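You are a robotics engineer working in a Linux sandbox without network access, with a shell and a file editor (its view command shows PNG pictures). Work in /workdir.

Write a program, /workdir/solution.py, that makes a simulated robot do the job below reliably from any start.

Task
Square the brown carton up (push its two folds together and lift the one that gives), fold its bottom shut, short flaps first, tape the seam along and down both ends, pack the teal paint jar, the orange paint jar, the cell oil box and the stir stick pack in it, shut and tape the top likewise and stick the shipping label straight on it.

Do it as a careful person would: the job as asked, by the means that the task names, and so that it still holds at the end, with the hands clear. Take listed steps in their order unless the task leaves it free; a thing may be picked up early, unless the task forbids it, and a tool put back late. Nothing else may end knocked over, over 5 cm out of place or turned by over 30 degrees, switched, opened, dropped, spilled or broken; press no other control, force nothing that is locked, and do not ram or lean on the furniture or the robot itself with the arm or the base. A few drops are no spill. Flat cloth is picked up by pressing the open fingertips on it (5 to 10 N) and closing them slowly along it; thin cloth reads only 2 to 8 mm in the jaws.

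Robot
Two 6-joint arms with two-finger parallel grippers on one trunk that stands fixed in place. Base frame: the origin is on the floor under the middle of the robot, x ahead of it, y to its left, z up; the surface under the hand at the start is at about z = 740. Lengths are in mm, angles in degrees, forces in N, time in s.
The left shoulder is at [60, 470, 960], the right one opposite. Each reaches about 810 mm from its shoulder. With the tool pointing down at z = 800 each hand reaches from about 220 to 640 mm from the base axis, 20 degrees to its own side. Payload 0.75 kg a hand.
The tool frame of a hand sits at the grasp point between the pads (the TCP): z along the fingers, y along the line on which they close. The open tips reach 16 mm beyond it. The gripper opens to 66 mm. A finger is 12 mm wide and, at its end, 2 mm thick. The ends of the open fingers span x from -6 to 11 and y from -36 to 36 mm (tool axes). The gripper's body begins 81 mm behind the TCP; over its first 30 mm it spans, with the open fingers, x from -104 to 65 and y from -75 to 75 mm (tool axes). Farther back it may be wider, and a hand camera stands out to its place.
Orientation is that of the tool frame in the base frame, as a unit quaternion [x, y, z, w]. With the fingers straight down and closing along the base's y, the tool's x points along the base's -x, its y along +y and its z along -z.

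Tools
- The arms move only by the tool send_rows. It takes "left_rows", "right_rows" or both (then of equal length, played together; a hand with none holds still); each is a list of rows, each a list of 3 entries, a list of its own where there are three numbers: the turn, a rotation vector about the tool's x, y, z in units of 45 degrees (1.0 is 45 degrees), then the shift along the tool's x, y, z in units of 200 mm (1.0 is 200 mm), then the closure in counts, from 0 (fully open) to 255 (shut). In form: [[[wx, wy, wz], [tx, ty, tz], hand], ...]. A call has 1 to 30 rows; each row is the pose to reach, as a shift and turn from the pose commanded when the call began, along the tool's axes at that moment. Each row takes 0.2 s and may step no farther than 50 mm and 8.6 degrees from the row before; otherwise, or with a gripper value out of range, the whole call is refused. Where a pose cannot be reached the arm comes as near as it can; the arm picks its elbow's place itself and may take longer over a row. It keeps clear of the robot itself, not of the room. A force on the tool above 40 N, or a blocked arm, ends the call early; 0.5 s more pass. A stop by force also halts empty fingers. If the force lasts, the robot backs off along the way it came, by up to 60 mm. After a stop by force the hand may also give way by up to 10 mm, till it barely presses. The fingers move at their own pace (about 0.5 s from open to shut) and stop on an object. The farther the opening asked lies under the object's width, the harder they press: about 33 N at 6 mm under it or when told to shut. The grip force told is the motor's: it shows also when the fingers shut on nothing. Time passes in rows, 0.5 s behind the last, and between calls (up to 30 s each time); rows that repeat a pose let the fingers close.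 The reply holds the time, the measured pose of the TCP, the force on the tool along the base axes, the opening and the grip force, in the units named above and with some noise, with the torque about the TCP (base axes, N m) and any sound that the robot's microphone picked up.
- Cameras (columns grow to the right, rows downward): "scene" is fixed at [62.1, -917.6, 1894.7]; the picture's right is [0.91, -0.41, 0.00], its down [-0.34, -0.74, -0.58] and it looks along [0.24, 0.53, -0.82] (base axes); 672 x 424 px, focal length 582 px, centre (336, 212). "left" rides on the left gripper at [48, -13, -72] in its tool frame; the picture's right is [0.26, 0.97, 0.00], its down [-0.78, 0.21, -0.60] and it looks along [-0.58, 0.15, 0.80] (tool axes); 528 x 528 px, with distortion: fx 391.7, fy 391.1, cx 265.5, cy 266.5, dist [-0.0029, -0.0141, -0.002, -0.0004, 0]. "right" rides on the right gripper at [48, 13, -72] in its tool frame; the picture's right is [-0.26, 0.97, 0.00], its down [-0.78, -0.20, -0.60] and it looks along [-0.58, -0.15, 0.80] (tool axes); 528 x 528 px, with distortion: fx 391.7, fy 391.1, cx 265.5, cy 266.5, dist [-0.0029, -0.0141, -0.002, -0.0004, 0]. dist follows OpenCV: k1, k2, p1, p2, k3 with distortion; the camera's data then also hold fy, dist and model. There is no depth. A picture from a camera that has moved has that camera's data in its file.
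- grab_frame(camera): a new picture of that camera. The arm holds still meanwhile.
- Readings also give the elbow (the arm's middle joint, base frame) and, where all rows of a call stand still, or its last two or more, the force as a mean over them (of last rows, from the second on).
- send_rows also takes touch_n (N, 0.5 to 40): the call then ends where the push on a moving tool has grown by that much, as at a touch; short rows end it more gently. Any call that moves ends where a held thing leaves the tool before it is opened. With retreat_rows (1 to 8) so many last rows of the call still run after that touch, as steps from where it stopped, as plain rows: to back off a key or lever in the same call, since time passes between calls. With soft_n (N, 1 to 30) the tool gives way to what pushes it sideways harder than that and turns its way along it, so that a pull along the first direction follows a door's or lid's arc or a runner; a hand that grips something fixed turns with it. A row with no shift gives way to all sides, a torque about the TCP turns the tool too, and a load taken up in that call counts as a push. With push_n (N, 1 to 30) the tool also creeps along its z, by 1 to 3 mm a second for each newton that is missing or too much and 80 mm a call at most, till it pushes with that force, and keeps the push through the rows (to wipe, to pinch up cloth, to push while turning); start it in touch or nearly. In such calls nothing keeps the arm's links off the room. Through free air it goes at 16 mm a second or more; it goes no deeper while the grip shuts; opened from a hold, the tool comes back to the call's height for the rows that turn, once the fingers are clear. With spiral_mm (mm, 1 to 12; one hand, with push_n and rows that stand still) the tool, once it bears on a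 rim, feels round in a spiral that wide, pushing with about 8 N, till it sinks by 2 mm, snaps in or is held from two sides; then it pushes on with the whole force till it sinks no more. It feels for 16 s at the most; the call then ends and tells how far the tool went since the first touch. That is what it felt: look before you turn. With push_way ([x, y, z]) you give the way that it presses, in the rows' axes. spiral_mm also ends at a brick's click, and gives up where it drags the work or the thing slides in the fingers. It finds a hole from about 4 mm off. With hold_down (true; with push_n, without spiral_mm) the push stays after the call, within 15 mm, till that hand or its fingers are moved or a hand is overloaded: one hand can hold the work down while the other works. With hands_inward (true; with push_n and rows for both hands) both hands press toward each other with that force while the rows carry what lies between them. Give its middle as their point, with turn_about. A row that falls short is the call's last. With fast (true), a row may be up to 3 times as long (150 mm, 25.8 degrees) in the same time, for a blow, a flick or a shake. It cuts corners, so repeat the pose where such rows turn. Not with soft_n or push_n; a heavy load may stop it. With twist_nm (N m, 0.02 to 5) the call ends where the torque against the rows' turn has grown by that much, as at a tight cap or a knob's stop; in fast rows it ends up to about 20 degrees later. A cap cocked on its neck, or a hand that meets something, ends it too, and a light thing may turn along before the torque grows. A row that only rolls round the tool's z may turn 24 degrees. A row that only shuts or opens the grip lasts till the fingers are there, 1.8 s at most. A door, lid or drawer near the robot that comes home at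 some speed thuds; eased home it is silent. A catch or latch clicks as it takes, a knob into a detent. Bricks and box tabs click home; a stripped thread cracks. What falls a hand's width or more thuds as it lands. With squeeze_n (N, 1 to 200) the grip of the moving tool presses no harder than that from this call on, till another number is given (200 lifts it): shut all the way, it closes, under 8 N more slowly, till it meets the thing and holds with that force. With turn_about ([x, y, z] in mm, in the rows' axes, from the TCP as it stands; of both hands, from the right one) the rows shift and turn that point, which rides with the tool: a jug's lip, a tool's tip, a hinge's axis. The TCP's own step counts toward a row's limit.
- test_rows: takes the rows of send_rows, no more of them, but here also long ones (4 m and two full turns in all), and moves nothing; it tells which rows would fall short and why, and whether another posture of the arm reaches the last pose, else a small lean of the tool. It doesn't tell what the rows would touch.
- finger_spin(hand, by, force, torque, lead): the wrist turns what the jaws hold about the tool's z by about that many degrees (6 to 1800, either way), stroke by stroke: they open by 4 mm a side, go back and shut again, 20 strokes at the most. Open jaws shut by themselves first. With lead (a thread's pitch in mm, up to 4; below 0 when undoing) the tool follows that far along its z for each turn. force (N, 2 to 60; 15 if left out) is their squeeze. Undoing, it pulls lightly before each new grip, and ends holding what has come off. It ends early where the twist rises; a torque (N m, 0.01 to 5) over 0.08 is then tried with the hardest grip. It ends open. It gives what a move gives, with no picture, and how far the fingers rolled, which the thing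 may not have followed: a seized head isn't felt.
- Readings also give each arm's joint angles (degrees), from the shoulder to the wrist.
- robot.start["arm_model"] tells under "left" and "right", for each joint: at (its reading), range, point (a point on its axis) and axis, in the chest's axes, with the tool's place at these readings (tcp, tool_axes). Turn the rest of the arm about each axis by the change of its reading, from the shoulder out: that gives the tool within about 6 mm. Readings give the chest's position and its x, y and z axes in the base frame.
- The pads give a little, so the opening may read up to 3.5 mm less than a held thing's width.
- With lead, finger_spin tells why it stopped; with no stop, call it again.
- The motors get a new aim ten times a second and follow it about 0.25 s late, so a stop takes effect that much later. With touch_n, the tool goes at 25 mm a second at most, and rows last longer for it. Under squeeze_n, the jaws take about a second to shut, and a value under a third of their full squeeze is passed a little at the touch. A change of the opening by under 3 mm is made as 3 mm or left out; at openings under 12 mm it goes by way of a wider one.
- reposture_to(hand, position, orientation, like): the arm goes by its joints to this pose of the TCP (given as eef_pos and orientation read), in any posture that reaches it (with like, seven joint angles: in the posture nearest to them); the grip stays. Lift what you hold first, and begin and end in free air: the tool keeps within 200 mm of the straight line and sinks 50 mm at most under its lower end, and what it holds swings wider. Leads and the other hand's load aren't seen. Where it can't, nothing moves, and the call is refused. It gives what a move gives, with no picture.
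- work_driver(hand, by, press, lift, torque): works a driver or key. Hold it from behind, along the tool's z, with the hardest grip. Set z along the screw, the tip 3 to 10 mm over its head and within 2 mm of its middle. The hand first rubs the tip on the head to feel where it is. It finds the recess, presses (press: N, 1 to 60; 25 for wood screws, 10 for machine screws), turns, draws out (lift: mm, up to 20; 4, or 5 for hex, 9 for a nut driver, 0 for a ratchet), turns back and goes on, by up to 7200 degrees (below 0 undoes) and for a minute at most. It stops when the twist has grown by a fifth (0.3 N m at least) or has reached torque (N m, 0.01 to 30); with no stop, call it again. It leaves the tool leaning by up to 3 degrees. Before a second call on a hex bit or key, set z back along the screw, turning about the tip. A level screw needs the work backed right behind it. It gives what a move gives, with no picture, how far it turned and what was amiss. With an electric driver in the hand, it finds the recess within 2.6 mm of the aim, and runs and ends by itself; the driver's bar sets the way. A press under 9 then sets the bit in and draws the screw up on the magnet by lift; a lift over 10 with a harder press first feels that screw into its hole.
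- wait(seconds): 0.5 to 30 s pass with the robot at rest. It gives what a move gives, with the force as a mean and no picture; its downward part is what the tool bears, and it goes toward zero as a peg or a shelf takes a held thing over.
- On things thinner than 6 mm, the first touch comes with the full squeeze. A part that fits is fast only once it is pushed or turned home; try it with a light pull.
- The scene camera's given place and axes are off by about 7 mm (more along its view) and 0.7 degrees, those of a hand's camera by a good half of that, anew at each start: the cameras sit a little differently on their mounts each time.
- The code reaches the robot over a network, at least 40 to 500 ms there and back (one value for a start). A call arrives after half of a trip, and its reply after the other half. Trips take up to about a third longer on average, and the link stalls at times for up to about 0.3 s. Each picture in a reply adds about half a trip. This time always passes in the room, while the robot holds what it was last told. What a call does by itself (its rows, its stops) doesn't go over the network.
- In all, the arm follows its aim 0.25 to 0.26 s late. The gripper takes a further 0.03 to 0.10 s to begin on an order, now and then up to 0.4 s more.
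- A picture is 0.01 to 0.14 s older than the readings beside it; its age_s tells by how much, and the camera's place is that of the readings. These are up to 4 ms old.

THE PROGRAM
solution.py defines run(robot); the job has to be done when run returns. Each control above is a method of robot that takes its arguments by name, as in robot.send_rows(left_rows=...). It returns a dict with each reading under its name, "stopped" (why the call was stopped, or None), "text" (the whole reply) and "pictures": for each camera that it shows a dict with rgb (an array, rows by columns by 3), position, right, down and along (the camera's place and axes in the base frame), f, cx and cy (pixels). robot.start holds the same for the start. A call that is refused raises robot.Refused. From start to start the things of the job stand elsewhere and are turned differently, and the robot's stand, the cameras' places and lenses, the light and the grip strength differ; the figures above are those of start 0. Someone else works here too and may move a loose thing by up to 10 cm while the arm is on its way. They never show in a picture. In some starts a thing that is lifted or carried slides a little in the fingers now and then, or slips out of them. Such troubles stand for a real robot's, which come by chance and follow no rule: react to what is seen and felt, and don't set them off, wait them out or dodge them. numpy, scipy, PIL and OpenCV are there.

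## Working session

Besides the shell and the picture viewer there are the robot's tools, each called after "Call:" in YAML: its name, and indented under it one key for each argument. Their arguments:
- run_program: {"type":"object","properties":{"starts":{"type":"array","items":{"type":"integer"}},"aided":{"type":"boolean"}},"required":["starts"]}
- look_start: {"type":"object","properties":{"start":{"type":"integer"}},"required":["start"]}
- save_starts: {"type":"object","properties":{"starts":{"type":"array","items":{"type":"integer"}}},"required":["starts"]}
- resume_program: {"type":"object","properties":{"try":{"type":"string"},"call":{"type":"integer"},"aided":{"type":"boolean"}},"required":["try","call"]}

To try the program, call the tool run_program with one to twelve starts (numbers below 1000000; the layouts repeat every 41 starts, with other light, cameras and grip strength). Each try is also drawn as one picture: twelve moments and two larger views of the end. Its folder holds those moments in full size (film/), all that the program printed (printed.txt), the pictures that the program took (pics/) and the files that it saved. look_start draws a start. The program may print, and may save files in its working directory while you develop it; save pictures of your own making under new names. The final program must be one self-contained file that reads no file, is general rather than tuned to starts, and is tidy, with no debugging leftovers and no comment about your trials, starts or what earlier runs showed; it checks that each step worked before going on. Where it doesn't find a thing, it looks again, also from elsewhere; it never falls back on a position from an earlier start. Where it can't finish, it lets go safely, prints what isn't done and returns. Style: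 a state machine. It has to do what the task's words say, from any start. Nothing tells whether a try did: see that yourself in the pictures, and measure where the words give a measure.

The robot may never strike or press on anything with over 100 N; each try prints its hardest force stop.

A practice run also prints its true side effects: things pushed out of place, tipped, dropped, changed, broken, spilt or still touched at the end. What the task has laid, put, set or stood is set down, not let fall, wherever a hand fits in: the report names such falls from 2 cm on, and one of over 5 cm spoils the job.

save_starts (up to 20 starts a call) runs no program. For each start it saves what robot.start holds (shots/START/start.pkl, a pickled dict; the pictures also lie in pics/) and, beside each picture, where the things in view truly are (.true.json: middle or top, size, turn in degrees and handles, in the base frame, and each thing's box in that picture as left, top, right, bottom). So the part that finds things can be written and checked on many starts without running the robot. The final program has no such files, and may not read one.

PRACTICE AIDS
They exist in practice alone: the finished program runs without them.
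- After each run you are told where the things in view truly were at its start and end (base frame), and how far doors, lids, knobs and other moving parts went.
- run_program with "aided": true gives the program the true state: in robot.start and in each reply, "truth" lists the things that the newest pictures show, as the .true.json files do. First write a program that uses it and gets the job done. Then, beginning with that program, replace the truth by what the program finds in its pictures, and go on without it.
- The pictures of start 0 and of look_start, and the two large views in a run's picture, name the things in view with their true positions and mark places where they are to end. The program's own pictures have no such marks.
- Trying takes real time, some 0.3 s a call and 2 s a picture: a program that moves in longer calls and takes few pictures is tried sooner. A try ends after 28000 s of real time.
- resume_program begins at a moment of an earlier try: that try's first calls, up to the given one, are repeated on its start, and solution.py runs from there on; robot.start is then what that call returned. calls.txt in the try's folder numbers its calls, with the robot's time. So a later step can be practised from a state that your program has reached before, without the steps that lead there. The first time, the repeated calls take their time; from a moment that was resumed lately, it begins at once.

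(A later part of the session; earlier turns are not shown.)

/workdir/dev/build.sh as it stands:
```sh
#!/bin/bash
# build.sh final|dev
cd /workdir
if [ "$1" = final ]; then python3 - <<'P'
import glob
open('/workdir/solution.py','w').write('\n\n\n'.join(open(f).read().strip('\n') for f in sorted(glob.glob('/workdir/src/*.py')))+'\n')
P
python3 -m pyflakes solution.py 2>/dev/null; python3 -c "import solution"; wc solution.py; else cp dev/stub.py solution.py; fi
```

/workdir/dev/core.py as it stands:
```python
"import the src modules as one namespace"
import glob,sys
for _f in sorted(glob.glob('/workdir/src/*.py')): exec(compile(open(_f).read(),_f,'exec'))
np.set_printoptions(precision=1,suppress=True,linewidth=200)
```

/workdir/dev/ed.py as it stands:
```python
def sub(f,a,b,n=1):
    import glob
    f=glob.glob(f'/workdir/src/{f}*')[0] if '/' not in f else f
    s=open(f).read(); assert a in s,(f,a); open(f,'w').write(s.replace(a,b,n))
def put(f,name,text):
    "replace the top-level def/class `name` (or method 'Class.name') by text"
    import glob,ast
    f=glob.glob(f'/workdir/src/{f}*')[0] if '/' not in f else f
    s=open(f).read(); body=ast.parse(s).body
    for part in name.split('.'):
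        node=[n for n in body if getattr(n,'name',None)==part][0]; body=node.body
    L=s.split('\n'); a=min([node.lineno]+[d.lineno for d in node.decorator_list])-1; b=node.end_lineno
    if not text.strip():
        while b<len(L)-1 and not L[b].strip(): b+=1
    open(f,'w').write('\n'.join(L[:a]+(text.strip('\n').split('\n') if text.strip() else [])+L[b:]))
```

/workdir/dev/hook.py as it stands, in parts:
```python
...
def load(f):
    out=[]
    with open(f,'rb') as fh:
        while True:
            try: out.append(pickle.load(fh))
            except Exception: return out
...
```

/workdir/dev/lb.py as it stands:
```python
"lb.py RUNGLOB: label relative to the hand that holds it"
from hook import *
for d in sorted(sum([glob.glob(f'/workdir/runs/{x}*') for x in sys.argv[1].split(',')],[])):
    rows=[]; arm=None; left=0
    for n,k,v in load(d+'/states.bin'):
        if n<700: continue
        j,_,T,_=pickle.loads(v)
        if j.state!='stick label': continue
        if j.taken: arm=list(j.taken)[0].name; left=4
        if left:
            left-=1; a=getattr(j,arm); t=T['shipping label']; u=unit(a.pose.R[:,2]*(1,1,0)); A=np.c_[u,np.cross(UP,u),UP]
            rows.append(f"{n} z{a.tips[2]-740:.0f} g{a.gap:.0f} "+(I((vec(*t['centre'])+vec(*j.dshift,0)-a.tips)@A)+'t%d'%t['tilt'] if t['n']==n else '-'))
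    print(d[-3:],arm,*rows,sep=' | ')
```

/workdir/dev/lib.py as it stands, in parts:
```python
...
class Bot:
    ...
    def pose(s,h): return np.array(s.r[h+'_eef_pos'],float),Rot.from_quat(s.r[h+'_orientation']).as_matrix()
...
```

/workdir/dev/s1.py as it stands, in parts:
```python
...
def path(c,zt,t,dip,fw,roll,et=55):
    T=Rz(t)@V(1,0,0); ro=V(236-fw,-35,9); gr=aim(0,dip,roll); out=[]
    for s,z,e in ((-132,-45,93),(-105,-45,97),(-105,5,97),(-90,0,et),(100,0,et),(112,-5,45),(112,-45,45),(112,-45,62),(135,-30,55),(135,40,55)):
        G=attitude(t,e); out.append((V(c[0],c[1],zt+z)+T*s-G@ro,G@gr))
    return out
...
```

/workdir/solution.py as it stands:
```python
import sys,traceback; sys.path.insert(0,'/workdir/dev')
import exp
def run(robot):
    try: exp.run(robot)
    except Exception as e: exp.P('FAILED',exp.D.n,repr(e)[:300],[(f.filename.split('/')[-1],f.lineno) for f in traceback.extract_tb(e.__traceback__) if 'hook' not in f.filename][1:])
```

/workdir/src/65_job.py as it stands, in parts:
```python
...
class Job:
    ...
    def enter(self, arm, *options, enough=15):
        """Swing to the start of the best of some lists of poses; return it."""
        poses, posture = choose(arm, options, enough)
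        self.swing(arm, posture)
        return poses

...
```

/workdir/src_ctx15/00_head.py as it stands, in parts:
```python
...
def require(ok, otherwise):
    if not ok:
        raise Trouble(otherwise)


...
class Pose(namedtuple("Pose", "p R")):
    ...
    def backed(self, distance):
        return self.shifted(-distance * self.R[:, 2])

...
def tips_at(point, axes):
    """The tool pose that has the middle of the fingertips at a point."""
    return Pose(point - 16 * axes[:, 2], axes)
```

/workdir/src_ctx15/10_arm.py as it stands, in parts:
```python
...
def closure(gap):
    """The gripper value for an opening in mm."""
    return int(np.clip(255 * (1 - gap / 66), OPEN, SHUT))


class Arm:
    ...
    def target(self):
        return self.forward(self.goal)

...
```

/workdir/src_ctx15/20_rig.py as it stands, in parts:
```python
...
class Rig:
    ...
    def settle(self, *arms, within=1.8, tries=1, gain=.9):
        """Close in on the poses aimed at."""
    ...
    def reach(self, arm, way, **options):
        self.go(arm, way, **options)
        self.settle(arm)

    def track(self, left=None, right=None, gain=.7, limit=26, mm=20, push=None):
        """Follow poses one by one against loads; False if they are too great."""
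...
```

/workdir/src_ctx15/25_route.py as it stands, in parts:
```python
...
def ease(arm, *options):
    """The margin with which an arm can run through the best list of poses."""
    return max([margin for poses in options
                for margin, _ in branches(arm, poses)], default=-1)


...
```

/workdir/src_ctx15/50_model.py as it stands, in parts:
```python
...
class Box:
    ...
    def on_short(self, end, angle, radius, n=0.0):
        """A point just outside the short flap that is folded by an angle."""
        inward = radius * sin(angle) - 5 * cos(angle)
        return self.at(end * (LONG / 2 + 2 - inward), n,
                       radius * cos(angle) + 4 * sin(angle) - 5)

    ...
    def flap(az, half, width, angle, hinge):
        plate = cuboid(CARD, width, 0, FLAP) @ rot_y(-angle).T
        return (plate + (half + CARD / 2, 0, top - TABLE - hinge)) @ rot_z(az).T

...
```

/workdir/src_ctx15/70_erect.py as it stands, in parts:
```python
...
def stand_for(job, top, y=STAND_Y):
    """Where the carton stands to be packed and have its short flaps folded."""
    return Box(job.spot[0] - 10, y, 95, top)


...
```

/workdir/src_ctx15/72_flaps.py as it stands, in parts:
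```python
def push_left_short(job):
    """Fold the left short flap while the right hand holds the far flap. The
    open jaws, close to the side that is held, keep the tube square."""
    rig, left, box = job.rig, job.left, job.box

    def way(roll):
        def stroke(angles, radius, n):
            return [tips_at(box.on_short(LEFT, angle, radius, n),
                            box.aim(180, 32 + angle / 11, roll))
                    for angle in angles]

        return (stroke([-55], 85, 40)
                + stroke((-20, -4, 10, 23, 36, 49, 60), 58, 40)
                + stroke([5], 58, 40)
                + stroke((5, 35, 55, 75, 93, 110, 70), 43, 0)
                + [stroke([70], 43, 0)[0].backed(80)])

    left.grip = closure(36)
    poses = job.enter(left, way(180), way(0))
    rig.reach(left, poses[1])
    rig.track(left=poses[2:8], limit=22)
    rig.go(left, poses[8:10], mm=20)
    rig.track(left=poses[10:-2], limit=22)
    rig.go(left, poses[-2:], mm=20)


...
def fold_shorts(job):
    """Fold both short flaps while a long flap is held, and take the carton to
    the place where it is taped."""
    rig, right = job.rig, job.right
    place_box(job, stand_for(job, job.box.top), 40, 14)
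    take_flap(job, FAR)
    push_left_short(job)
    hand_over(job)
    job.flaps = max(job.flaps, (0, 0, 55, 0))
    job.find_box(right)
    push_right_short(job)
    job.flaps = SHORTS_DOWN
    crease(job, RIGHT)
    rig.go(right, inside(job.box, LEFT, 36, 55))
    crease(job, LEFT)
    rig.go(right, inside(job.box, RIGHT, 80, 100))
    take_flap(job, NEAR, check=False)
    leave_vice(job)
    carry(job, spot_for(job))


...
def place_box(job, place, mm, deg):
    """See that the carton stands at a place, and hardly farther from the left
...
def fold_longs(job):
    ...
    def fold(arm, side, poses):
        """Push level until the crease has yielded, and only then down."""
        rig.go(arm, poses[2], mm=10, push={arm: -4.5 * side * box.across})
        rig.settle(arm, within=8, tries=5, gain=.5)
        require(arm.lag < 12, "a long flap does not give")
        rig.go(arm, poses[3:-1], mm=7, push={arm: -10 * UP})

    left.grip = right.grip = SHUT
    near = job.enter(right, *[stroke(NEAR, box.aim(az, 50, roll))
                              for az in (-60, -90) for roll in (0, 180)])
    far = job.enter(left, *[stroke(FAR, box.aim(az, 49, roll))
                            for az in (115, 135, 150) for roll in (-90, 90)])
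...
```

Call:
resume_program:
  try: "129_start105"
  call: 831
  aided: true

```text
start 105: the program ran to its end; ended at 1600 s after 89 calls; force stops 0; side effects: none; picture: runs/131_start105/film.png
truly, at the start (base frame, mm): brown carton middle [400.0, -217.0, 742.0], turned -90.0 degrees; teal paint jar middle [435.0, 69.0, 769.0], turned -177.0 degrees; brown carton inside top [355.0, -217.0, 818.0], turned -90.0 degrees; orange paint jar middle [335.0, 63.0, 769.0], turned -177.0 degrees; cell oil box middle [444.0, 169.0, 766.0], turned -177.0 degrees; stir stick pack middle [342.0, 164.0, 761.0], turned -177.0 degrees; shipping label middle [554.0, 3.0, 815.0], turned -90.0 degrees; order board middle [382.0, 121.0, 744.0], turned -177.0 degrees; brown carton left wall middle [400.0, -187.0, 748.0], turned to 2.0 degrees (shut 90.0, open 0.0); brown carton left bottom flap middle [315.0, -187.0, 748.0], turned to 0.0 degrees (shut 90.0, open 0.0); brown carton front bottom flap middle [311.0, -217.0, 742.0], turned to 0.0 degrees (shut 90.0, open 0.0); brown carton left top flap middle [485.0, -187.0, 748.0], turned to 0.0 degrees (shut 90.0, open 0.0); brown carton front top flap middle [489.0, -217.0, 742.0], turned to 0.0 degrees (shut 90.0, open 0.0); brown carton back wall middle [400.0, -367.0, 751.0], turned to 178.0 degrees (shut 90.0, open 0.0); brown carton back bottom flap middle [311.0, -367.0, 751.0], turned to 0.0 degrees (shut 90.0, open 0.0); brown carton back top flap middle [489.0, -367.0, 751.0], turned to 0.0 degrees (shut 90.0, open 0.0)
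truly, at the end (base frame, mm): brown carton middle [406.0, -107.0, 792.0], turned -39.0 degrees; shipping label middle [381.0, -140.0, 845.0], turned -131.0 degrees; brown carton right top flap middle [411.0, -210.0, 836.0], turned to 95.1 degrees (shut 90.0, open 0.0); red tape gun middle [445.0, -618.0, 777.0], turned 3.0 degrees; brown carton back top flap middle [334.0, -196.0, 843.0], turned to 90.6 degrees (shut 90.0, open 0.0); brown carton right wall middle [441.0, -234.0, 792.0], turned to 89.6 degrees (shut 90.0, open 0.0); brown carton back wall middle [310.0, -226.0, 792.0], turned to 90.4 degrees (shut 90.0, open 0.0); tape gun board middle [440.0, -627.0, 744.0], turned -90.0 degrees; brown carton front top flap middle [382.0, -136.0, 843.0], turned to 90.6 degrees (shut 90.0, open 0.0)
truly, parts that move: brown carton left wall turns from 90 (shut) to 0 (open) degrees: 2 at the start, 2 to 135 on the way, 89.6 at the end; brown carton left bottom flap turns from 90 (shut) to 0 (open) degrees: 0 at the start, 0 to 161 on the way, 89.7 at the end; brown carton front bottom flap turns from 90 (shut) to 0 (open) degrees: 0 at the start, -2.8 to 90.6 on the way, 90 at the end; brown carton left top flap turns from 90 (shut) to 0 (open) degrees: 0 at the start, 0 to 149.7 on the way, 93.7 at the end; brown carton front top flap turns from 90 (shut) to 0 (open) degrees: 0 at the start, -1.9 to 90.7 on the way, 90.6 at the end; brown carton back wall turns from 90 (shut) to 0 (open) degrees: 178 at the start, 45 to 178 on the way, 90.4 at the end; brown carton back bottom flap turns from 90 (shut) to 0 (open) degrees: 0 at the start, -19 to 90.7 on the way, 90 at the end; brown carton back top flap turns from 90 (shut) to 0 (open) degrees: 0 at the start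, -2.2 to 90.6 on the way, 90.6 at the end
```

```bash
cd /workdir && head -32 runs/131_start105/log.txt | cut -c1-110; grep -E 'loc|TROUBLE|==' runs/131_start105/log.txt | tail -12 | cut -c1-100; python3 dev/lb.py 131
```

```text
resumed from /workdir/runs/129_start105/states.bin 831 dist 0.3
== stick label @831
#832 l [232 26 1075] e[1 5 -1] F[-4 8 -4] g66 W89 B:89,-,-,- T:94,95,90,90
#834 r [207 -269 1108] e[0 -2 -1] F[1 0 -4] g66 W89 B:89,-,-,- T:94,95,90,90
  loc #836 carton q79 [353 -165 140 -1 88 88] d[-1 0 0] W89 T:94,95,90,90
#837 r [374 -467 1112] e[0 0 -4] F[0 1 2] g66 W89 T:94,95,90,90
#838 l [439 82 963] e[-2 1 -2] F[1 -2 3] g66 W89 T:94,95,90,90
  loc #840 label q83 [548 5 0] d[-1 0 0] 
#841 l [472 3 873] e[0 3 -1] F[-1 1 2] g24 W89 B:-,-,90,- T:94,95,90,90
  con #843 label q69 [548 4 0] d[0 0 0] 
#844 l [476 1 815] e[-1 0 1] F[-4 5 4] g24 W89 T:94,95,90,90
#845 l [506 0 815] e[-1 -1 2] F[-5 6 4] g24 W89 T:94,95,90,90
#846 l [507 -4 819] e[0 -4 6] F[-6 5 8] g1 W89 T:94,95,90,90
#847 l [497 3 838] e[0 2 0] F[6 -7 -8] g0 W89 T:94,95,90,90
#848 l [476 3 927] e[-1 3 -1] F[4 -6 -6] g0 W89 T:94,95,90,90
#849 l [349 -125 931] e[-1 1 2] F[-4 7 3] g0 W89 T:94,95,90,90
#850 l [350 -126 929] e[0 1 0] F[-4 8 3] g0 W89 T:94,95,90,90
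  con #852 carton q55 [352 -162 140 -2 88 88]  
#853 l [340 -117 853] e[1 0 2] F[2 -1 4] g0 W89 T:94,95,90,90
#854 r [402 -164 945] e[0 -2 -1] F[-7 -6 -2] g0 W89 T:94,95,90,90
#855 r [407 -159 862] e[-2 -2 1] F[2 1 4] g0 W89 T:94,95,90,90
#856 r [406 -159 847] e[-3 -2 1] F[-2 -2 19] g0 W89 T:94,95,90,90
#857 l [340 -117 856] e[2 -1 4] F[0 -2 7] g9 W89 T:94,95,90,90
#858 l [307 -72 915] e[-3 1 0] F[3 -8 -6] g10 W89 T:93,95,90,90
#859 r [402 -164 945] e[0 -2 -1] F[2 1 -4] g0 W89 T:93,95,90,90
#860 l [375 466 1115] e[1 1 -1] F[1 -1 -4] g10 W89 T:93,95,90,90
#861 r [208 -269 1108] e[0 -2 -2] F[4 6 4] g66 W89 T:93,95,90,90
  loc #863 carton q65 [353 -164 141 0 84 88]  W89 T:93,95,90,90
#864 r [285 -202 1014] e[-2 -2 -2] F[0 1 4] g66 W89 T:93,95,90,90
  loc #866 label  q94 [376 -139 139]  
== press label @864
#867 r [207 -269 1108] e[0 -2 -1] F[1 2 -3] g66 W89 T:93,95,90,90
  loc #836 carton q79 [353 -165 140 -1 88 88] d[-1 0 0] W89 T:94,95,90,90
  loc #840 label q83 [548 5 0] d[-1 0 0] 
  loc #863 carton q65 [353 -164 141 0 84 88]  W89 T:93,95,90,90
  loc #866 label  q94 [376 -139 139]  
== press label @864
  loc #869 carton q66 [352 -164 141 0 84 88]  W89 T:93,95,90,90
  loc #872 label  q93 [375 -139 139]  
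  loc #898 carton q66 [353 -164 141 0 84 88]  W89 T:93,95,90,90
  loc #901 label  q94 [375 -139 139]  
== restore board @899
  loc #904 order  q91 [379 148 2 5] d[-1 0 0] 
  loc #916 order  q89 [376 120 2 5] d[-1 0 0] 
105 | left | 847 z98 g0 [33 28 -6]t17 | 848 z187 g0 [26 27 -21]t33 | 849 z191 g0 [25 25 -25]t34 | 850 z189 g0 [25 24 -24]t35 | 853 z113 g0 [33 28 0]t6 | 854 z113 g0 [34 28 0]t5 | 855 z113 g0 [33 27 0]t5 | 856 z113 g0 [33 27 0]t5
```

```bash
cd /workdir && grep -B14 -A3 'TROUBLE 185' runs/129_start100/log.txt | cut -c1-130; echo; grep -B30 -A1 'TROUBLE 239' runs/129_start101/log.txt | cut -c1-150
```

```text
#169 r [338 -189 915] e[1 -1 1] F[1 -1 -5] g3 W56 B:0,0,0,-17
#170 r [335 -189 1012] e[-1 -1 -2] F[0 -1 -6] g2 W74 B:0,0,0,-6
#172 r [485 -212 1016] e[-1 1 0] F[-11 -6 -6] g2 W74 B:0,0,0,-7
#173 r [481 -215 965] e[0 -1 0] F[6 3 2] g2 W74 B:0,0,0,-3
#174 r [481 -214 965] e[0 -1 0] F[-3 -2 -2] g30 W74 B:0,0,0,-4
#175 r [480 -215 1025] e[-1 -1 0] F[-10 -6 -6] g30 W74 B:0,0,0,-4
== fold bottom short flaps @175
#176 l [261 -2 1129] e[2 2 0] F[-2 8 -4] g66 W74 B:0,0,0,-4
#178 r [207 -321 1170] e[1 0 0] F[2 2 4] g66 W74 B:0,0,0,-4 T:0,-,1,-
  loc #180 carton q70 [414 -204 94 17 -2 -2] d[3 -1 0] W74 B:0,0,0,-4 T:0,-,1,-
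#181 r [489 -220 1014] e[-1 1 0] F[-10 -6 -4] g40 W74 B:0,0,0,-4
  con #183 carton q78 [414 -203 94 17 -2 -2] d[2 0 0] 
#184 r [489 -220 944] e[0 0 0] F[2 1 4] g40 W74 B:0,0,0,-4
#185 r [489 -220 944] e[0 0 0] F[-2 0 4] g2 W74 B:0,0,0,-1
! TROUBLE 185 fold bottom short flaps: out of the left arm's reach ['72:87', '72:19', '65:35', '25:50']
#186 l [261 -2 1129] e[2 1 0] F[-3 8 -5] g66 W74 B:0,0,0,-1
#187 r [489 -220 943] e[0 0 -1] F[-1 -2 2] g14 W74 B:0,0,0,-4
#188 r [488 -220 994] e[-1 0 0] F[-3 -1 -4] g14 W74 B:0,0,0,-4

#209 l [267 -86 990] e[0 1 -2] F[7 -9 -3] g37 W90 B:55,0,0,-1
#210 l [267 -86 992] e[0 1 -1] F[1 -1 -6] g37 W90 B:55,0,0,-1
#211 l [273 -148 962] e[1 1 1] F[-4 9 2] g37 W90 B:55,0,0,-1
#212 l [273 -148 962] e[2 1 1] F[-3 8 2] g2 W90 B:55,0,-1,-1
#213 r [430 -216 942] e[0 -1 -2] F[2 1 2] g30 W90 B:55,0,0,-4
#214 r [419 -216 1017] e[-1 -1 1] F[-11 -6 -6] g30 W86 B:55,0,0,-4
#215 r [164 -341 1167] e[0 -1 0] F[2 1 5] g66 W86 B:55,0,0,-4
  loc #217 carton q83 [357 -231 94 1 0 -3] d[3 -1 0] W86 B:55,0,0,-4
#218 r [316 -373 1017] e[-1 2 -2] F[1 1 4] g0 W86 B:55,0,0,-4
#219 r [317 -368 969] e[0 -1 -2] F[2 0 3] g0 W86 B:55,0,0,-4
#220 r [316 -368 970] e[-1 0 0] F[0 -1 -5] g0 W86 B:55,0,0,-4
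#221 l [272 -148 962] e[0 0 1] F[-5 8 2] g2 r [316 -352 969] e[0 0 -2] F[-5 -3 -3] g0 W86 B:55,0,0,-4
#222 l [272 -149 961] e[1 0 1] F[-4 10 4] g2 r [316 -335 970] e[2 -4 0] F[-5 -6 -4] g0 W86 B:55,11,0,-4
#223 l [273 -149 961] e[2 0 1] F[-3 7 4] g2 r [316 -318 964] e[3 -3 -1] F[-6 -9 1] g0 W87 B:55,26,0,-4
#224 l [273 -149 961] e[2 0 0] F[1 -1 4] g2 r [315 -301 957] e[3 0 3] F[1 -2 7] g0 W88 B:55,44,0,-4
#225 l [272 -149 961] e[1 0 0] F[3 -3 5] g2 r [312 -293 947] e[1 2 1] F[2 -2 7] g0 W88 B:55,57,0,-4
#226 r [378 -335 971] e[-1 2 0] F[-6 -2 -3] g0 W86 B:55,26,0,-4
#227 l [269 -149 961] e[-2 0 1] F[0 -2 5] g2 r [377 -312 958] e[0 -1 -1] F[-6 -4 0] g0 W89 B:55,30,0,-4
#228 l [271 -148 961] e[0 1 1] F[2 -3 4] g2 r [378 -300 950] e[2 -4 2] F[1 -1 6] g0 W91 B:55,44,0,-4
#229 l [271 -149 961] e[-1 0 1] F[0 -1 5] g2 r [375 -290 934] e[0 -2 0] F[2 -1 8] g0 W91 B:55,67,0,-4
#230 l [272 -148 962] e[0 0 1] F[-1 5 3] g2 r [377 -284 921] e[2 -5 1] F[2 -4 9] g0 W92 B:55,84,0,-4
#231 l [272 -148 961] e[0 0 1] F[-3 8 3] g2 r [375 -274 901] e[1 1 -2] F[3 0 8] g0 W92 B:55,105,0,-4
#232 l [271 -149 962] e[0 0 1] F[-4 9 3] g2 r [372 -273 925] e[-2 4 -4] F[1 -1 -5] g0 W92 B:55,81,0,-4
#233 r [375 -295 923] e[-1 4 4] F[5 6 5] g0 W87 B:55,81,0,-5
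#234 l [271 -150 962] e[0 -1 1] F[-3 5 3] g2 r [374 -296 905] e[-2 5 4] F[-5 -1 4] g0 W87 B:55,103,0,-6 T:-,0,-,1
#235 l [271 -150 962] e[0 -1 1] F[8 -14 -2] g2 r [376 -302 891] e[-1 5 2] F[-2 4 11] g0 W86 B:55,123,-1,-6 T:-,0,-,1
#236 l [271 -149 962] e[0 0 1] F[4 -13 -3] g2 r [376 -304 887] e[-1 11 6] F[-3 8 18] g0 W86 B:55,130,-1,-6 T:-,0,-,1
#237 l [271 -149 962] e[0 0 1] F[5 -17 -4] g2 r [376 -304 887] e[-2 18 9] F[-1 16 18] g0 W86 B:55,131,-1,-6 T:-,0,-,1
#238 l [270 -149 961] e[-1 -1 1] F[6 -17 -3] g2 r [375 -307 884] e[-3 20 8] F[-3 22 20] g0 W86 B:55,135,-1,-6 T:-,0,-,1
#239 r [373 -282 972] e[-1 -2 -2] F[-1 -1 -5] g0 W86 B:55,74,0,-6
! TROUBLE 239 fold bottom short flaps: a short flap does not go in far enough ['72:93', '72:78', '00:25']
#240 l [269 -147 958] e[-2 2 -2] F[2 -4 -4] g14 W86 B:55,74,0,-6 T:0,-,1,-
```

```bash
cd /workdir && grep -A16 'TROUBLE 185' runs/129_start100/log.txt | grep -v '^#' | cut -c1-130; echo; grep -B22 -A22 'TROUBLE 779' runs/129_start101/log.txt | cut -c1-150 | sed 's/B:[-0-9,]* //'
```

```text
! TROUBLE 185 fold bottom short flaps: out of the left arm's reach ['72:87', '72:19', '65:35', '25:50']
== fold bottom short flaps @191
  loc #196 carton q69 [414 -203 94 17 -2 -3] d[1 0 0] W74 B:0,0,0,-4
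  con #200 carton q76 [414 -202 94 18 -2 -3] d[2 1 0] 

#755 r [308 -183 871] e[0 -4 0] F[-3 -6 3] g2 W88 T:83,96,0,0
#756 r [308 -183 871] e[0 -4 0] F[-3 -6 3] g2 W88 T:83,96,0,0
#757 r [309 -180 872] e[2 -1 0] F[-5 -9 3] g2 W88 T:83,96,0,0
#758 r [309 -180 872] e[2 -1 0] F[2 1 1] g30 W88 T:83,96,0,0
#759 r [305 -179 948] e[-3 0 1] F[-1 -1 -5] g30 W88 T:83,96,0,0
    [('teal', '[-14 41]', 743.0, 5, 40), ('oran', '[-13 -30]', 743.0, 5, -138), ('cell', '[-1 -33]', 785.0, 5, -41), ('stir', '[47 14]', 747.0, 0, 43)
== fold top long flaps @759
#761 l [229 62 1091] e[0 1 0] F[-4 8 -6] g66 W88 T:83,96,0,0
#763 r [218 -232 1125] e[-1 -1 0] F[-1 -2 -6] g66 W88 T:83,96,0,0
  loc #765 carton q72 [356 -119 140 -4 1 1] d[1 0 1] W88 T:83,96,0,0
#766 r [270 -238 949] e[-1 1 2] F[3 2 3] g0 W88 T:83,96,0,0
#767 l [430 13 948] e[0 -2 2] F[-9 6 0] g0 W88 T:83,96,0,0
  con #770 carton q80 [356 -116 138 -4 -4 -1]  
#771 l [417 -29 895] e[0 0 2] F[-9 8 0] g0 r [278 -195 891] e[-1 -1 -2] F[-4 -4 1] g0 W88 T:83,96,0,0
#772 r [297 -172 878] e[-2 -1 -2] F[-5 -6 3] g0 W88 T:83,96,0,1
#773 l [418 -30 893] e[0 -1 0] F[-10 9 -1] g0 r [298 -170 880] e[0 1 -1] F[-7 -4 0] g0 W88 T:83,96,0,1
#774 l [401 -68 895] e[27 14 2] F[8 6 3] g0 W88 T:83,96,12,11
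#775 l [397 -69 895] e[24 13 2] F[6 9 3] g0 W88 T:83,96,14,13
#776 l [361 -89 891] e[-12 -7 -1] F[-2 11 2] g0 W89 T:87,96,46,13
#777 l [353 -94 892] e[-20 -12 -1] F[10 -6 -2] g0 W89 T:87,96,51,13
#778 l [354 -94 893] e[-20 -11 0] F[13 -9 1] g0 W89 T:87,96,50,12
#779 l [355 -92 895] e[-18 -9 2] F[10 -9 0] g0 W89 T:87,96,49,11
! TROUBLE 779 fold top long flaps: a long flap does not give ['72:181', '72:169', '00:25']
#780 l [371 -84 898] e[-2 -2 5] F[5 -5 0] g12 W89 T:86,96,40,5
#781 r [299 -171 880] e[0 0 -1] F[0 -2 2] g12 W89 T:86,96,40,6
#782 r [292 -200 913] e[-2 0 -2] F[5 4 -2] g12 W89 T:86,96,40,3
#783 r [292 -200 964] e[-1 -1 -1] F[0 0 -6] g12 W89 T:86,96,40,3
#784 r [375 -472 1109] e[-1 0 -2] F[-1 0 -5] g12 W89 T:86,96,40,3
#785 l [379 -55 925] e[-2 0 -2] F[11 -12 -1] g12 W89 T:84,96,25,3
#786 l [380 -54 978] e[-1 0 1] F[0 0 -4] g12 W89 T:84,96,25,3
#787 l [371 463 1117] e[-2 -1 0] F[6 1 4] g12 W89 T:-,96,-,3
== fold top long flaps @787
#788 l [227 61 1090] e[-2 -2 -1] F[-2 8 -6] g66 W89 T:84,96,25,3
#790 r [218 -231 1123] e[0 -1 -2] F[-1 -5 -6] g66 W89 T:84,96,25,3
  loc #792 carton q64 [356 -115 141 -3 4 2]  W89 T:84,96,25,3
#793 r [272 -238 946] e[-2 -1 0] F[6 3 1] g0 W89 T:84,96,25,3
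#794 l [424 20 949] e[-3 0 3] F[-8 7 -1] g0 W89 T:84,96,25,3
  con #797 carton q71 [356 -112 140 -3 4 24]  
#798 l [416 -23 895] e[0 1 2] F[-9 8 1] g0 r [280 -194 891] e[-1 -1 -2] F[-4 -4 1] g0 W89 T:84,96,25,3
#799 r [300 -171 880] e[-1 -2 -1] F[-5 -6 2] g0 W89 T:84,96,25,3
#800 l [415 -24 894] e[0 0 1] F[-9 8 0] g0 r [299 -169 881] e[-1 0 1] F[-3 -5 2] g0 W89 T:84,96,25,3
#801 l [370 -80 895] e[-2 -2 3] F[-5 12 0] g0 W89 T:86,96,41,6
#802 l [356 -91 846] e[-9 -3 -2] F[0 -4 8] g0 W89 T:89,96,89,4
#803 l [356 -91 845] e[-9 -3 -3] F[5 -4 13] g0 W89 T:90,96,90,4
#804 r [280 -194 893] e[-1 -1 0] F[6 4 -2] g0 W89 T:90,96,90,3
```

```bash
cd /workdir && cat > /tmp/a.py <<'E'
import sys; sys.path.insert(0,'/workdir/dev')
from hook import *
for n,k,v in load('/workdir/runs/129_start100/states.bin'):
    if n==185: j=pickle.loads(v)[0]
def way(box,roll):
    def stroke(angles, radius, n):
        return [tips_at(box.on_short(LEFT, angle, radius, n), box.aim(180, 32 + angle / 11, roll)) for angle in angles]
    return (stroke([-55], 85, 40)+ stroke((-20, -4, 10, 23, 36, 49, 60), 58, 40)+ stroke([5], 58, 40)+ stroke((5, 35, 55, 75, 93, 110, 70), 43, 0)+ [stroke([70], 43, 0)[0].backed(80)])
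print(j.box.centre,j.box.seam,j.seen['label'])
for seam in (85,90,94,98,105):
  for x in (340,370,400,414,430):
    print(seam,x,[[round(ease(j.left,way(Box(x,y,seam,top),r))) for r in (180,0)] for top in (ON_FLAPS,ON_BOTTOM) for y in (-235,-220,-204,-185)])
E
python3 /tmp/a.py
```

```text
[ 412.6 -226.   918.8] 94.23254360253823 [600.7  90.8  -0.7]
85 340 [[10, 10], [15, 15], [20, 20], [24, 24], [7, 7], [12, 12], [15, 15], [19, 19]]
85 370 [[-1, -1], [5, 5], [13, 13], [18, 18], [-1, -1], [5, 5], [10, 10], [14, 14]]
85 400 [[-1, -1], [-1, -1], [-1, -1], [10, 10], [-1, -1], [-1, -1], [1, 1], [8, 8]]
85 414 [[-1, -1], [-1, -1], [-1, -1], [-1, -1], [-1, -1], [-1, -1], [-1, -1], [4, 4]]
85 430 [[-1, -1], [-1, -1], [-1, -1], [-1, -1], [-1, -1], [-1, -1], [-1, -1], [-1, -1]]
90 340 [[16, 16], [20, 20], [24, 24], [28, 28], [12, 12], [16, 16], [19, 19], [22, 22]]
90 370 [[8, 8], [14, 14], [19, 19], [23, 23], [6, 6], [11, 11], [14, 14], [18, 18]]
90 400 [[-1, -1], [-1, -1], [12, 12], [17, 17], [-1, -1], [3, 3], [9, 9], [13, 13]]
90 414 [[-1, -1], [-1, -1], [5, 5], [14, 14], [-1, -1], [-1, -1], [5, 5], [10, 10]]
90 430 [[-1, -1], [-1, -1], [-1, -1], [8, 8], [-1, -1], [-1, -1], [-1, -1], [6, 6]]
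94 340 [[20, 20], [23, 23], [27, 27], [30, 30], [15, 15], [18, 18], [21, 21], [24, 24]]
94 370 [[14, 14], [18, 18], [22, 22], [26, 26], [10, 10], [14, 14], [17, 17], [21, 21]]
94 400 [[-1, -1], [11, 11], [17, 17], [21, 21], [3, 3], [8, 8], [13, 13], [16, 16]]
94 414 [[-1, -1], [5, 5], [13, 13], [18, 18], [-1, -1], [5, 5], [10, 10], [14, 14]]
94 430 [[-1, -1], [-1, -1], [7, 7], [15, 15], [-1, -1], [-1, -1], [6, 6], [11, 11]]
98 340 [[22, 22], [24, 24], [24, 24], [25, 25], [17, 17], [20, 20], [21, 21], [21, 21]]
98 370 [[18, 18], [21, 21], [25, 25], [28, 28], [14, 14], [17, 17], [19, 19], [22, 22]]
98 400 [[11, 11], [16, 16], [20, 20], [24, 24], [8, 8], [12, 12], [16, 16], [19, 19]]
98 414 [[3, 3], [12, 12], [17, 17], [22, 22], [4, 4], [9, 9], [13, 13], [17, 17]]
98 430 [[-1, -1], [6, 6], [13, 13], [19, 19], [-1, -1], [5, 5], [10, 10], [14, 14]]
105 340 [[14, 15], [15, 15], [14, 14], [15, 15], [12, 12], [12, 12], [12, 12], [13, 13]]
105 370 [[18, 19], [18, 18], [18, 18], [18, 18], [14, 14], [15, 15], [15, 15], [16, 16]]
105 400 [[17, 17], [21, 21], [21, 21], [21, 21], [12, 12], [15, 15], [18, 18], [19, 19]]
105 414 [[14, 14], [19, 19], [22, 22], [23, 23], [10, 10], [14, 14], [17, 17], [20, 20]]
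105 430 [[10, 10], [15, 15], [20, 20], [24, 24], [7, 7], [11, 11], [15, 15], [18, 18]]
```

```bash
cd /workdir && python3 - <<'E'
import sys; sys.path.insert(0,'dev')
from ed import *
put('72','push_left_short','''
def left_strokes(box):
    """The left hand's options to fold the left short flap. Its open jaws, close
    to the side that is held, keep the tube square."""
    def way(roll):
        def stroke(angles, radius, n):
            return [tips_at(box.on_short(LEFT, angle, radius, n),
                            box.aim(180, 32 + angle / 11, roll))
                    for angle in angles]

        return (stroke([-55], 85, 40)
                + stroke((-20, -4, 10, 23, 36, 49, 60), 58, 40)
                + stroke([5], 58, 40)
                + stroke((5, 35, 55, 75, 93, 110, 70), 43, 0)
                + [stroke([70], 43, 0)[0].backed(80)])

    return way(180), way(0)


def push_left_short(job):
    """Fold the left short flap while the right hand holds the far flap."""
    rig, left = job.rig, job.left
    left.grip = closure(36)
    poses = job.enter(left, *left_strokes(job.box))
    rig.reach(left, poses[1])
    rig.track(left=poses[2:8], limit=22)
    rig.go(left, poses[8:10], mm=20)
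    rig.track(left=poses[10:-2], limit=22)
    rig.go(left, poses[-2:], mm=20)
''')
sub('72','''    place_box(job, stand_for(job, job.box.top), 40, 14)
''','''    place_box(job, stand_for(job, job.box.top), 40, 14)
    if ease(job.left, *left_strokes(job.box)) < 6:
        place_box(job, stand_for(job, job.box.top, STAND_Y + 25), 15, 5)
''')
sub('72','''        """Push level until the crease has yielded, and only then down."""
        rig.go(arm, poses[2], mm=10, push={arm: -4.5 * side * box.across})
        rig.settle(arm, within=8, tries=5, gain=.5)
        require(arm.lag < 12, "a long flap does not give")
''','''        """Push level until the crease has yielded, and only then down."""
        def behind():
            return side * (arm.pose.p - arm.target.p) @ box.across

        rig.go(arm, poses[2], mm=10, push={arm: -4.5 * side * box.across})
        for _ in range(5):
            if behind() > 8:
                rig.settle(arm, gain=.5)
        require(behind() < 12, "a long flap does not give")
''')
E
python3 dev/dry2.py 2>&1 | grep -E 'FAIL|label|arms'; dev/build.sh final
```

```text
5 x357 c611 p169 lay_label96:rjoint=3 
17 x354 c611 p169 lay_label96:rjoint=3 
27 x354 c602 p166 lay_label96:rjoint=3 
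  2467  12602 101705 solution.py
```

Call:
run_program:
  starts: [117,121]

```text
start 117: the program ran to its end; ended at 1562 s after 897 calls; force stops 0; side effects: none; picture: runs/132_start117/film.png
truly, at the start (base frame, mm): brown carton middle [374.0, -181.0, 742.0], turned -96.0 degrees; teal paint jar middle [416.0, 227.0, 769.0], turned -100.0 degrees; brown carton inside top [329.0, -176.0, 818.0], turned -96.0 degrees; orange paint jar middle [398.0, 129.0, 769.0], turned -100.0 degrees; cell oil box middle [320.0, 259.0, 766.0], turned -100.0 degrees; stir stick pack middle [302.0, 157.0, 761.0], turned -100.0 degrees; shipping label middle [534.0, 11.0, 815.0], turned -102.0 degrees; brown carton left wall middle [377.0, -151.0, 748.0], turned to 2.0 degrees (shut 90.0, open 0.0); brown carton left top flap middle [461.0, -159.0, 748.0], turned to 0.0 degrees (shut 90.0, open 0.0); brown carton left bottom flap middle [292.0, -142.0, 748.0], turned to 0.0 degrees (shut 90.0, open 0.0); brown carton front top flap middle [462.0, -189.0, 742.0], turned to 0.0 degrees (shut 90.0, open 0.0); brown carton front bottom flap middle [285.0, -172.0, 742.0], turned to 0.0 degrees (shut 90.0, open 0.0); order board middle [353.0, 187.0, 744.0], turned -100.0 degrees; brown carton back wall middle [359.0, -330.0, 751.0], turned to 178.0 degrees (shut 90.0, open 0.0); brown carton back top flap middle [447.0, -339.0, 751.0], turned to 0.0 degrees (shut 90.0, open 0.0); brown carton back bottom flap middle [270.0, -321.0, 751.0], turned to 0.0 degrees (shut 90.0, open 0.0)
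truly, at the end (base frame, mm): brown carton middle [405.0, -102.0, 792.0], turned -39.0 degrees; shipping label middle [377.0, -137.0, 845.0], turned -131.0 degrees; red tape gun middle [448.0, -564.0, 777.0], turned -5.0 degrees; brown carton back top flap middle [335.0, -193.0, 843.0], turned to 90.5 degrees (shut 90.0, open 0.0); tape gun board middle [441.0, -573.0, 744.0], turned -98.0 degrees; brown carton back wall middle [311.0, -223.0, 792.0], turned to 91.1 degrees (shut 90.0, open 0.0); brown carton front top flap middle [381.0, -131.0, 843.0], turned to 90.6 degrees (shut 90.0, open 0.0)
truly, parts that move: brown carton left wall turns from 90 (shut) to 0 (open) degrees: 2 at the start, 2 to 135 on the way, 88.9 at the end; brown carton left top flap turns from 90 (shut) to 0 (open) degrees: 0 at the start, 0 to 168.6 on the way, 96.8 at the end; brown carton left bottom flap turns from 90 (shut) to 0 (open) degrees: 0 at the start, 0 to 159 on the way, 89.7 at the end; brown carton front top flap turns from 90 (shut) to 0 (open) degrees: 0 at the start, -1.9 to 90.7 on the way, 90.6 at the end; brown carton front bottom flap turns from 90 (shut) to 0 (open) degrees: 0 at the start, -2.2 to 90.5 on the way, 90 at the end; brown carton back wall turns from 90 (shut) to 0 (open) degrees: 178 at the start, 45 to 178 on the way, 91.1 at the end; brown carton back top flap turns from 90 (shut) to 0 (open) degrees: 0 at the start, -1.6 to 90.7 on the way, 90.5 at the end; brown carton back bottom flap turns from 90 (shut) to 0 (open) degrees: 0 at the start, -16.1 to 90.5 on the way, 90 at the end
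turn over: a pose was out of reach

start 121: the program ran to its end; ended at 1799 s after 921 calls; force stops 1, the hardest at 40 N; side effects: none; picture: runs/132_start121/film.png
truly, at the start (base frame, mm): brown carton middle [376.0, -233.0, 742.0], turned -74.0 degrees; teal paint jar middle [433.0, 134.0, 769.0], turned -161.0 degrees; brown carton inside top [333.0, -245.0, 818.0], turned -74.0 degrees; orange paint jar middle [339.0, 101.0, 769.0], turned -161.0 degrees; cell oil box middle [414.0, 234.0, 766.0], turned -161.0 degrees; stir stick pack middle [317.0, 200.0, 761.0], turned -161.0 degrees; shipping label middle [584.0, -3.0, 815.0], turned -53.0 degrees; brown carton left wall middle [368.0, -204.0, 748.0], turned to 2.0 degrees (shut 90.0, open 0.0); order board middle [368.0, 170.0, 744.0], turned -161.0 degrees; brown carton left top flap middle [449.0, -181.0, 748.0], turned to 0.0 degrees (shut 90.0, open 0.0); brown carton front top flap middle [461.0, -209.0, 742.0], turned to 0.0 degrees (shut 90.0, open 0.0); brown carton left bottom flap middle [286.0, -227.0, 748.0], turned to 0.0 degrees (shut 90.0, open 0.0); brown carton front bottom flap middle [290.0, -257.0, 742.0], turned to 0.0 degrees (shut 90.0, open 0.0); brown carton back wall middle [416.0, -377.0, 751.0], turned to 178.0 degrees (shut 90.0, open 0.0); brown carton back top flap middle [502.0, -353.0, 751.0], turned to 0.0 degrees (shut 90.0, open 0.0); brown carton back bottom flap middle [331.0, -401.0, 751.0], turned to 0.0 degrees (shut 90.0, open 0.0)
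truly, at the end (base frame, mm): brown carton middle [406.0, -233.0, 792.0], turned -40.0 degrees; shipping label middle [348.0, -415.0, 800.0], turned 115.0 degrees; brown carton back top flap middle [333.0, -322.0, 843.0], turned to 90.7 degrees (shut 90.0, open 0.0); brown carton right top flap middle [409.0, -337.0, 834.0], turned to 97.5 degrees (shut 90.0, open 0.0); brown carton front top flap middle [381.0, -262.0, 843.0], turned to 90.8 degrees (shut 90.0, open 0.0); brown carton back wall middle [308.0, -351.0, 792.0], turned to 90.7 degrees (shut 90.0, open 0.0); brown carton right wall middle [438.0, -361.0, 792.0], turned to 89.3 degrees (shut 90.0, open 0.0); brown carton left top flap middle [304.0, -247.0, 833.0], turned to 98.9 degrees (shut 90.0, open 0.0); red tape gun middle [431.0, -612.0, 777.0], turned 8.0 degrees; tape gun board middle [425.0, -625.0, 744.0], turned -85.0 degrees; brown carton left wall middle [275.0, -223.0, 792.0], turned to 89.3 degrees (shut 90.0, open 0.0)
truly, parts that move: brown carton left wall turns from 90 (shut) to 0 (open) degrees: 2 at the start, 2 to 135 on the way, 89.3 at the end; brown carton left top flap turns from 90 (shut) to 0 (open) degrees: 0 at the start, 0 to 168.2 on the way, 98.9 at the end; brown carton front top flap turns from 90 (shut) to 0 (open) degrees: 0 at the start, -2.6 to 90.9 on the way, 90.8 at the end; brown carton left bottom flap turns from 90 (shut) to 0 (open) degrees: 0 at the start, 0 to 160.2 on the way, 89.7 at the end; brown carton front bottom flap turns from 90 (shut) to 0 (open) degrees: 0 at the start, -2.5 to 90.8 on the way, 90 at the end; brown carton back wall turns from 90 (shut) to 0 (open) degrees: 178 at the start, 45 to 178 on the way, 90.7 at the end; brown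 carton back top flap turns from 90 (shut) to 0 (open) degrees: 0 at the start, -1.5 to 90.8 on the way, 90.7 at the end; brown carton back bottom flap turns from 90 (shut) to 0 (open) degrees: 0 at the start, -16.7 to 90.9 on the way, 90 at the end
stick label: stopped in row 17 (right hand): the force on the tool passed its limit at 40 N (the readings are from after the stop); the commanded pose is now the measured one
stick label: the label is not to be seen
stick label: the label is not to be seen
stick label: the label is not to be seen
stick label: the label is not to be seen
stick label: the label is not to be seen
not done: stick label, press label, restore board
```

```bash
cd /workdir && grep -n -i 'stop' runs/132_start121/calls.txt | cut -c1-250; head -3 runs/132_start121/calls.txt | cut -c1-250; grep -n -i 'reach' runs/132_start117/calls.txt | cut -c1-250; grep -n reposture runs/132_start1*/calls.txt | cut -c1-200; ls runs/132_start121/pics | tail -60 | grep png | tr '\n' ' '
```

```text
1 0.8 s reposture_to
2 1.8 s reposture_to
3 2.0 s grab_frame
runs/132_start117/calls.txt:1:1 0.8 s reposture_to
runs/132_start117/calls.txt:2:2 1.5 s reposture_to
runs/132_start117/calls.txt:71:71 141.0 s reposture_to
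runs/132_start117/calls.txt:72:72 141.7 s reposture_to
runs/132_start117/calls.txt:394:394 711.0 s reposture_to
runs/132_start117/calls.txt:395:395 711.8 s reposture_to
runs/132_start121/calls.txt:1:1 0.8 s reposture_to
runs/132_start121/calls.txt:2:2 1.8 s reposture_to
runs/132_start121/calls.txt:71:71 156.2 s reposture_to
runs/132_start121/calls.txt:72:72 157.2 s reposture_to
runs/132_start121/calls.txt:816:816 1570.7 s reposture_to
runs/132_start121/calls.txt:817:817 1571.6 s reposture_to
900_right.png 902_right.png 904_scene.png 908_left.png 910_right.png 911_scene.png 914_right.png 915_scene.png 917_right.png 919_right.png 921_right.png 923_scene.png 927_left.png 929_right.png 930_scene.png 933_right.png 934_scene.png 936_right.png 938_right.png 940_right.png 942_scene.png 946_left.png 948_right.png 949_scene.png 952_right.png 953_scene.png 955_right.png 957_right.png 959_right.png 961_scene.png 
```

```bash
cd /workdir && sed -n 790,826p runs/132_start121/calls.txt | tr '\n' ';'; echo; ls runs/132_start121/pics | grep png | awk -F_ '$1>825 && $1<875' | tr '\n' ' '; sed -n 380,398p runs/132_start117/calls.txt | tr '\n' ';'
```

```text
790 1513.7 s send_rows;791 1515.1 s send_rows;792 1517.4 s send_rows;793 1522.6 s send_rows;794 1522.8 s grab_frame;795 1526.3 s send_rows;796 1526.5 s grab_frame;797 1526.8 s grab_frame;798 1532.2 s send_rows;799 1537.1 s send_rows;800 1537.4 s grab_frame;801 1537.7 s grab_frame;802 1543.4 s send_rows;803 1543.6 s grab_frame;804 1544.0 s grab_frame;805 1546.4 s send_rows;806 1547.6 s send_rows;807 1549.7 s send_rows;808 1551.3 s send_rows;809 1553.8 s send_rows;810 1557.2 s send_rows;811 1563.6 s send_rows;812 1564.7 s send_rows;813 1564.9 s grab_frame;814 1565.3 s grab_frame;815 1569.5 s send_rows;816 1570.7 s reposture_to;817 1571.6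 s reposture_to;818 1572.9 s send_rows;819 1574.9 s send_rows;820 1581.6 s send_rows;821 1583.6 s send_rows;822 1585.5 s send_rows;823 1588.3 s send_rows;824 1590.1 s send_rows;825 1592.2 s send_rows;826 1598.4 s send_rows;
826_scene.png 836_left.png 838_right.png 839_scene.png 842_right.png 843_scene.png 845_right.png 846_scene.png 855_scene.png 856_scene.png 870_left.png 872_right.png 873_scene.png 380 678.1 s send_rows;381 679.1 s send_rows;382 681.1 s send_rows;383 682.2 s send_rows;384 683.8 s send_rows;385 686.8 s send_rows;386 689.5 s send_rows;387 691.5 s send_rows;388 695.7 s send_rows;389 697.7 s send_rows;390 701.2 s send_rows;391 704.8 s send_rows;392 708.4 s send_rows;393 710.2 s send_rows;394 711.0 s reposture_to;395 711.8 s reposture_to;396 713.1 s send_rows;397 714.5 s send_rows;398 716.2 s send_rows;
```

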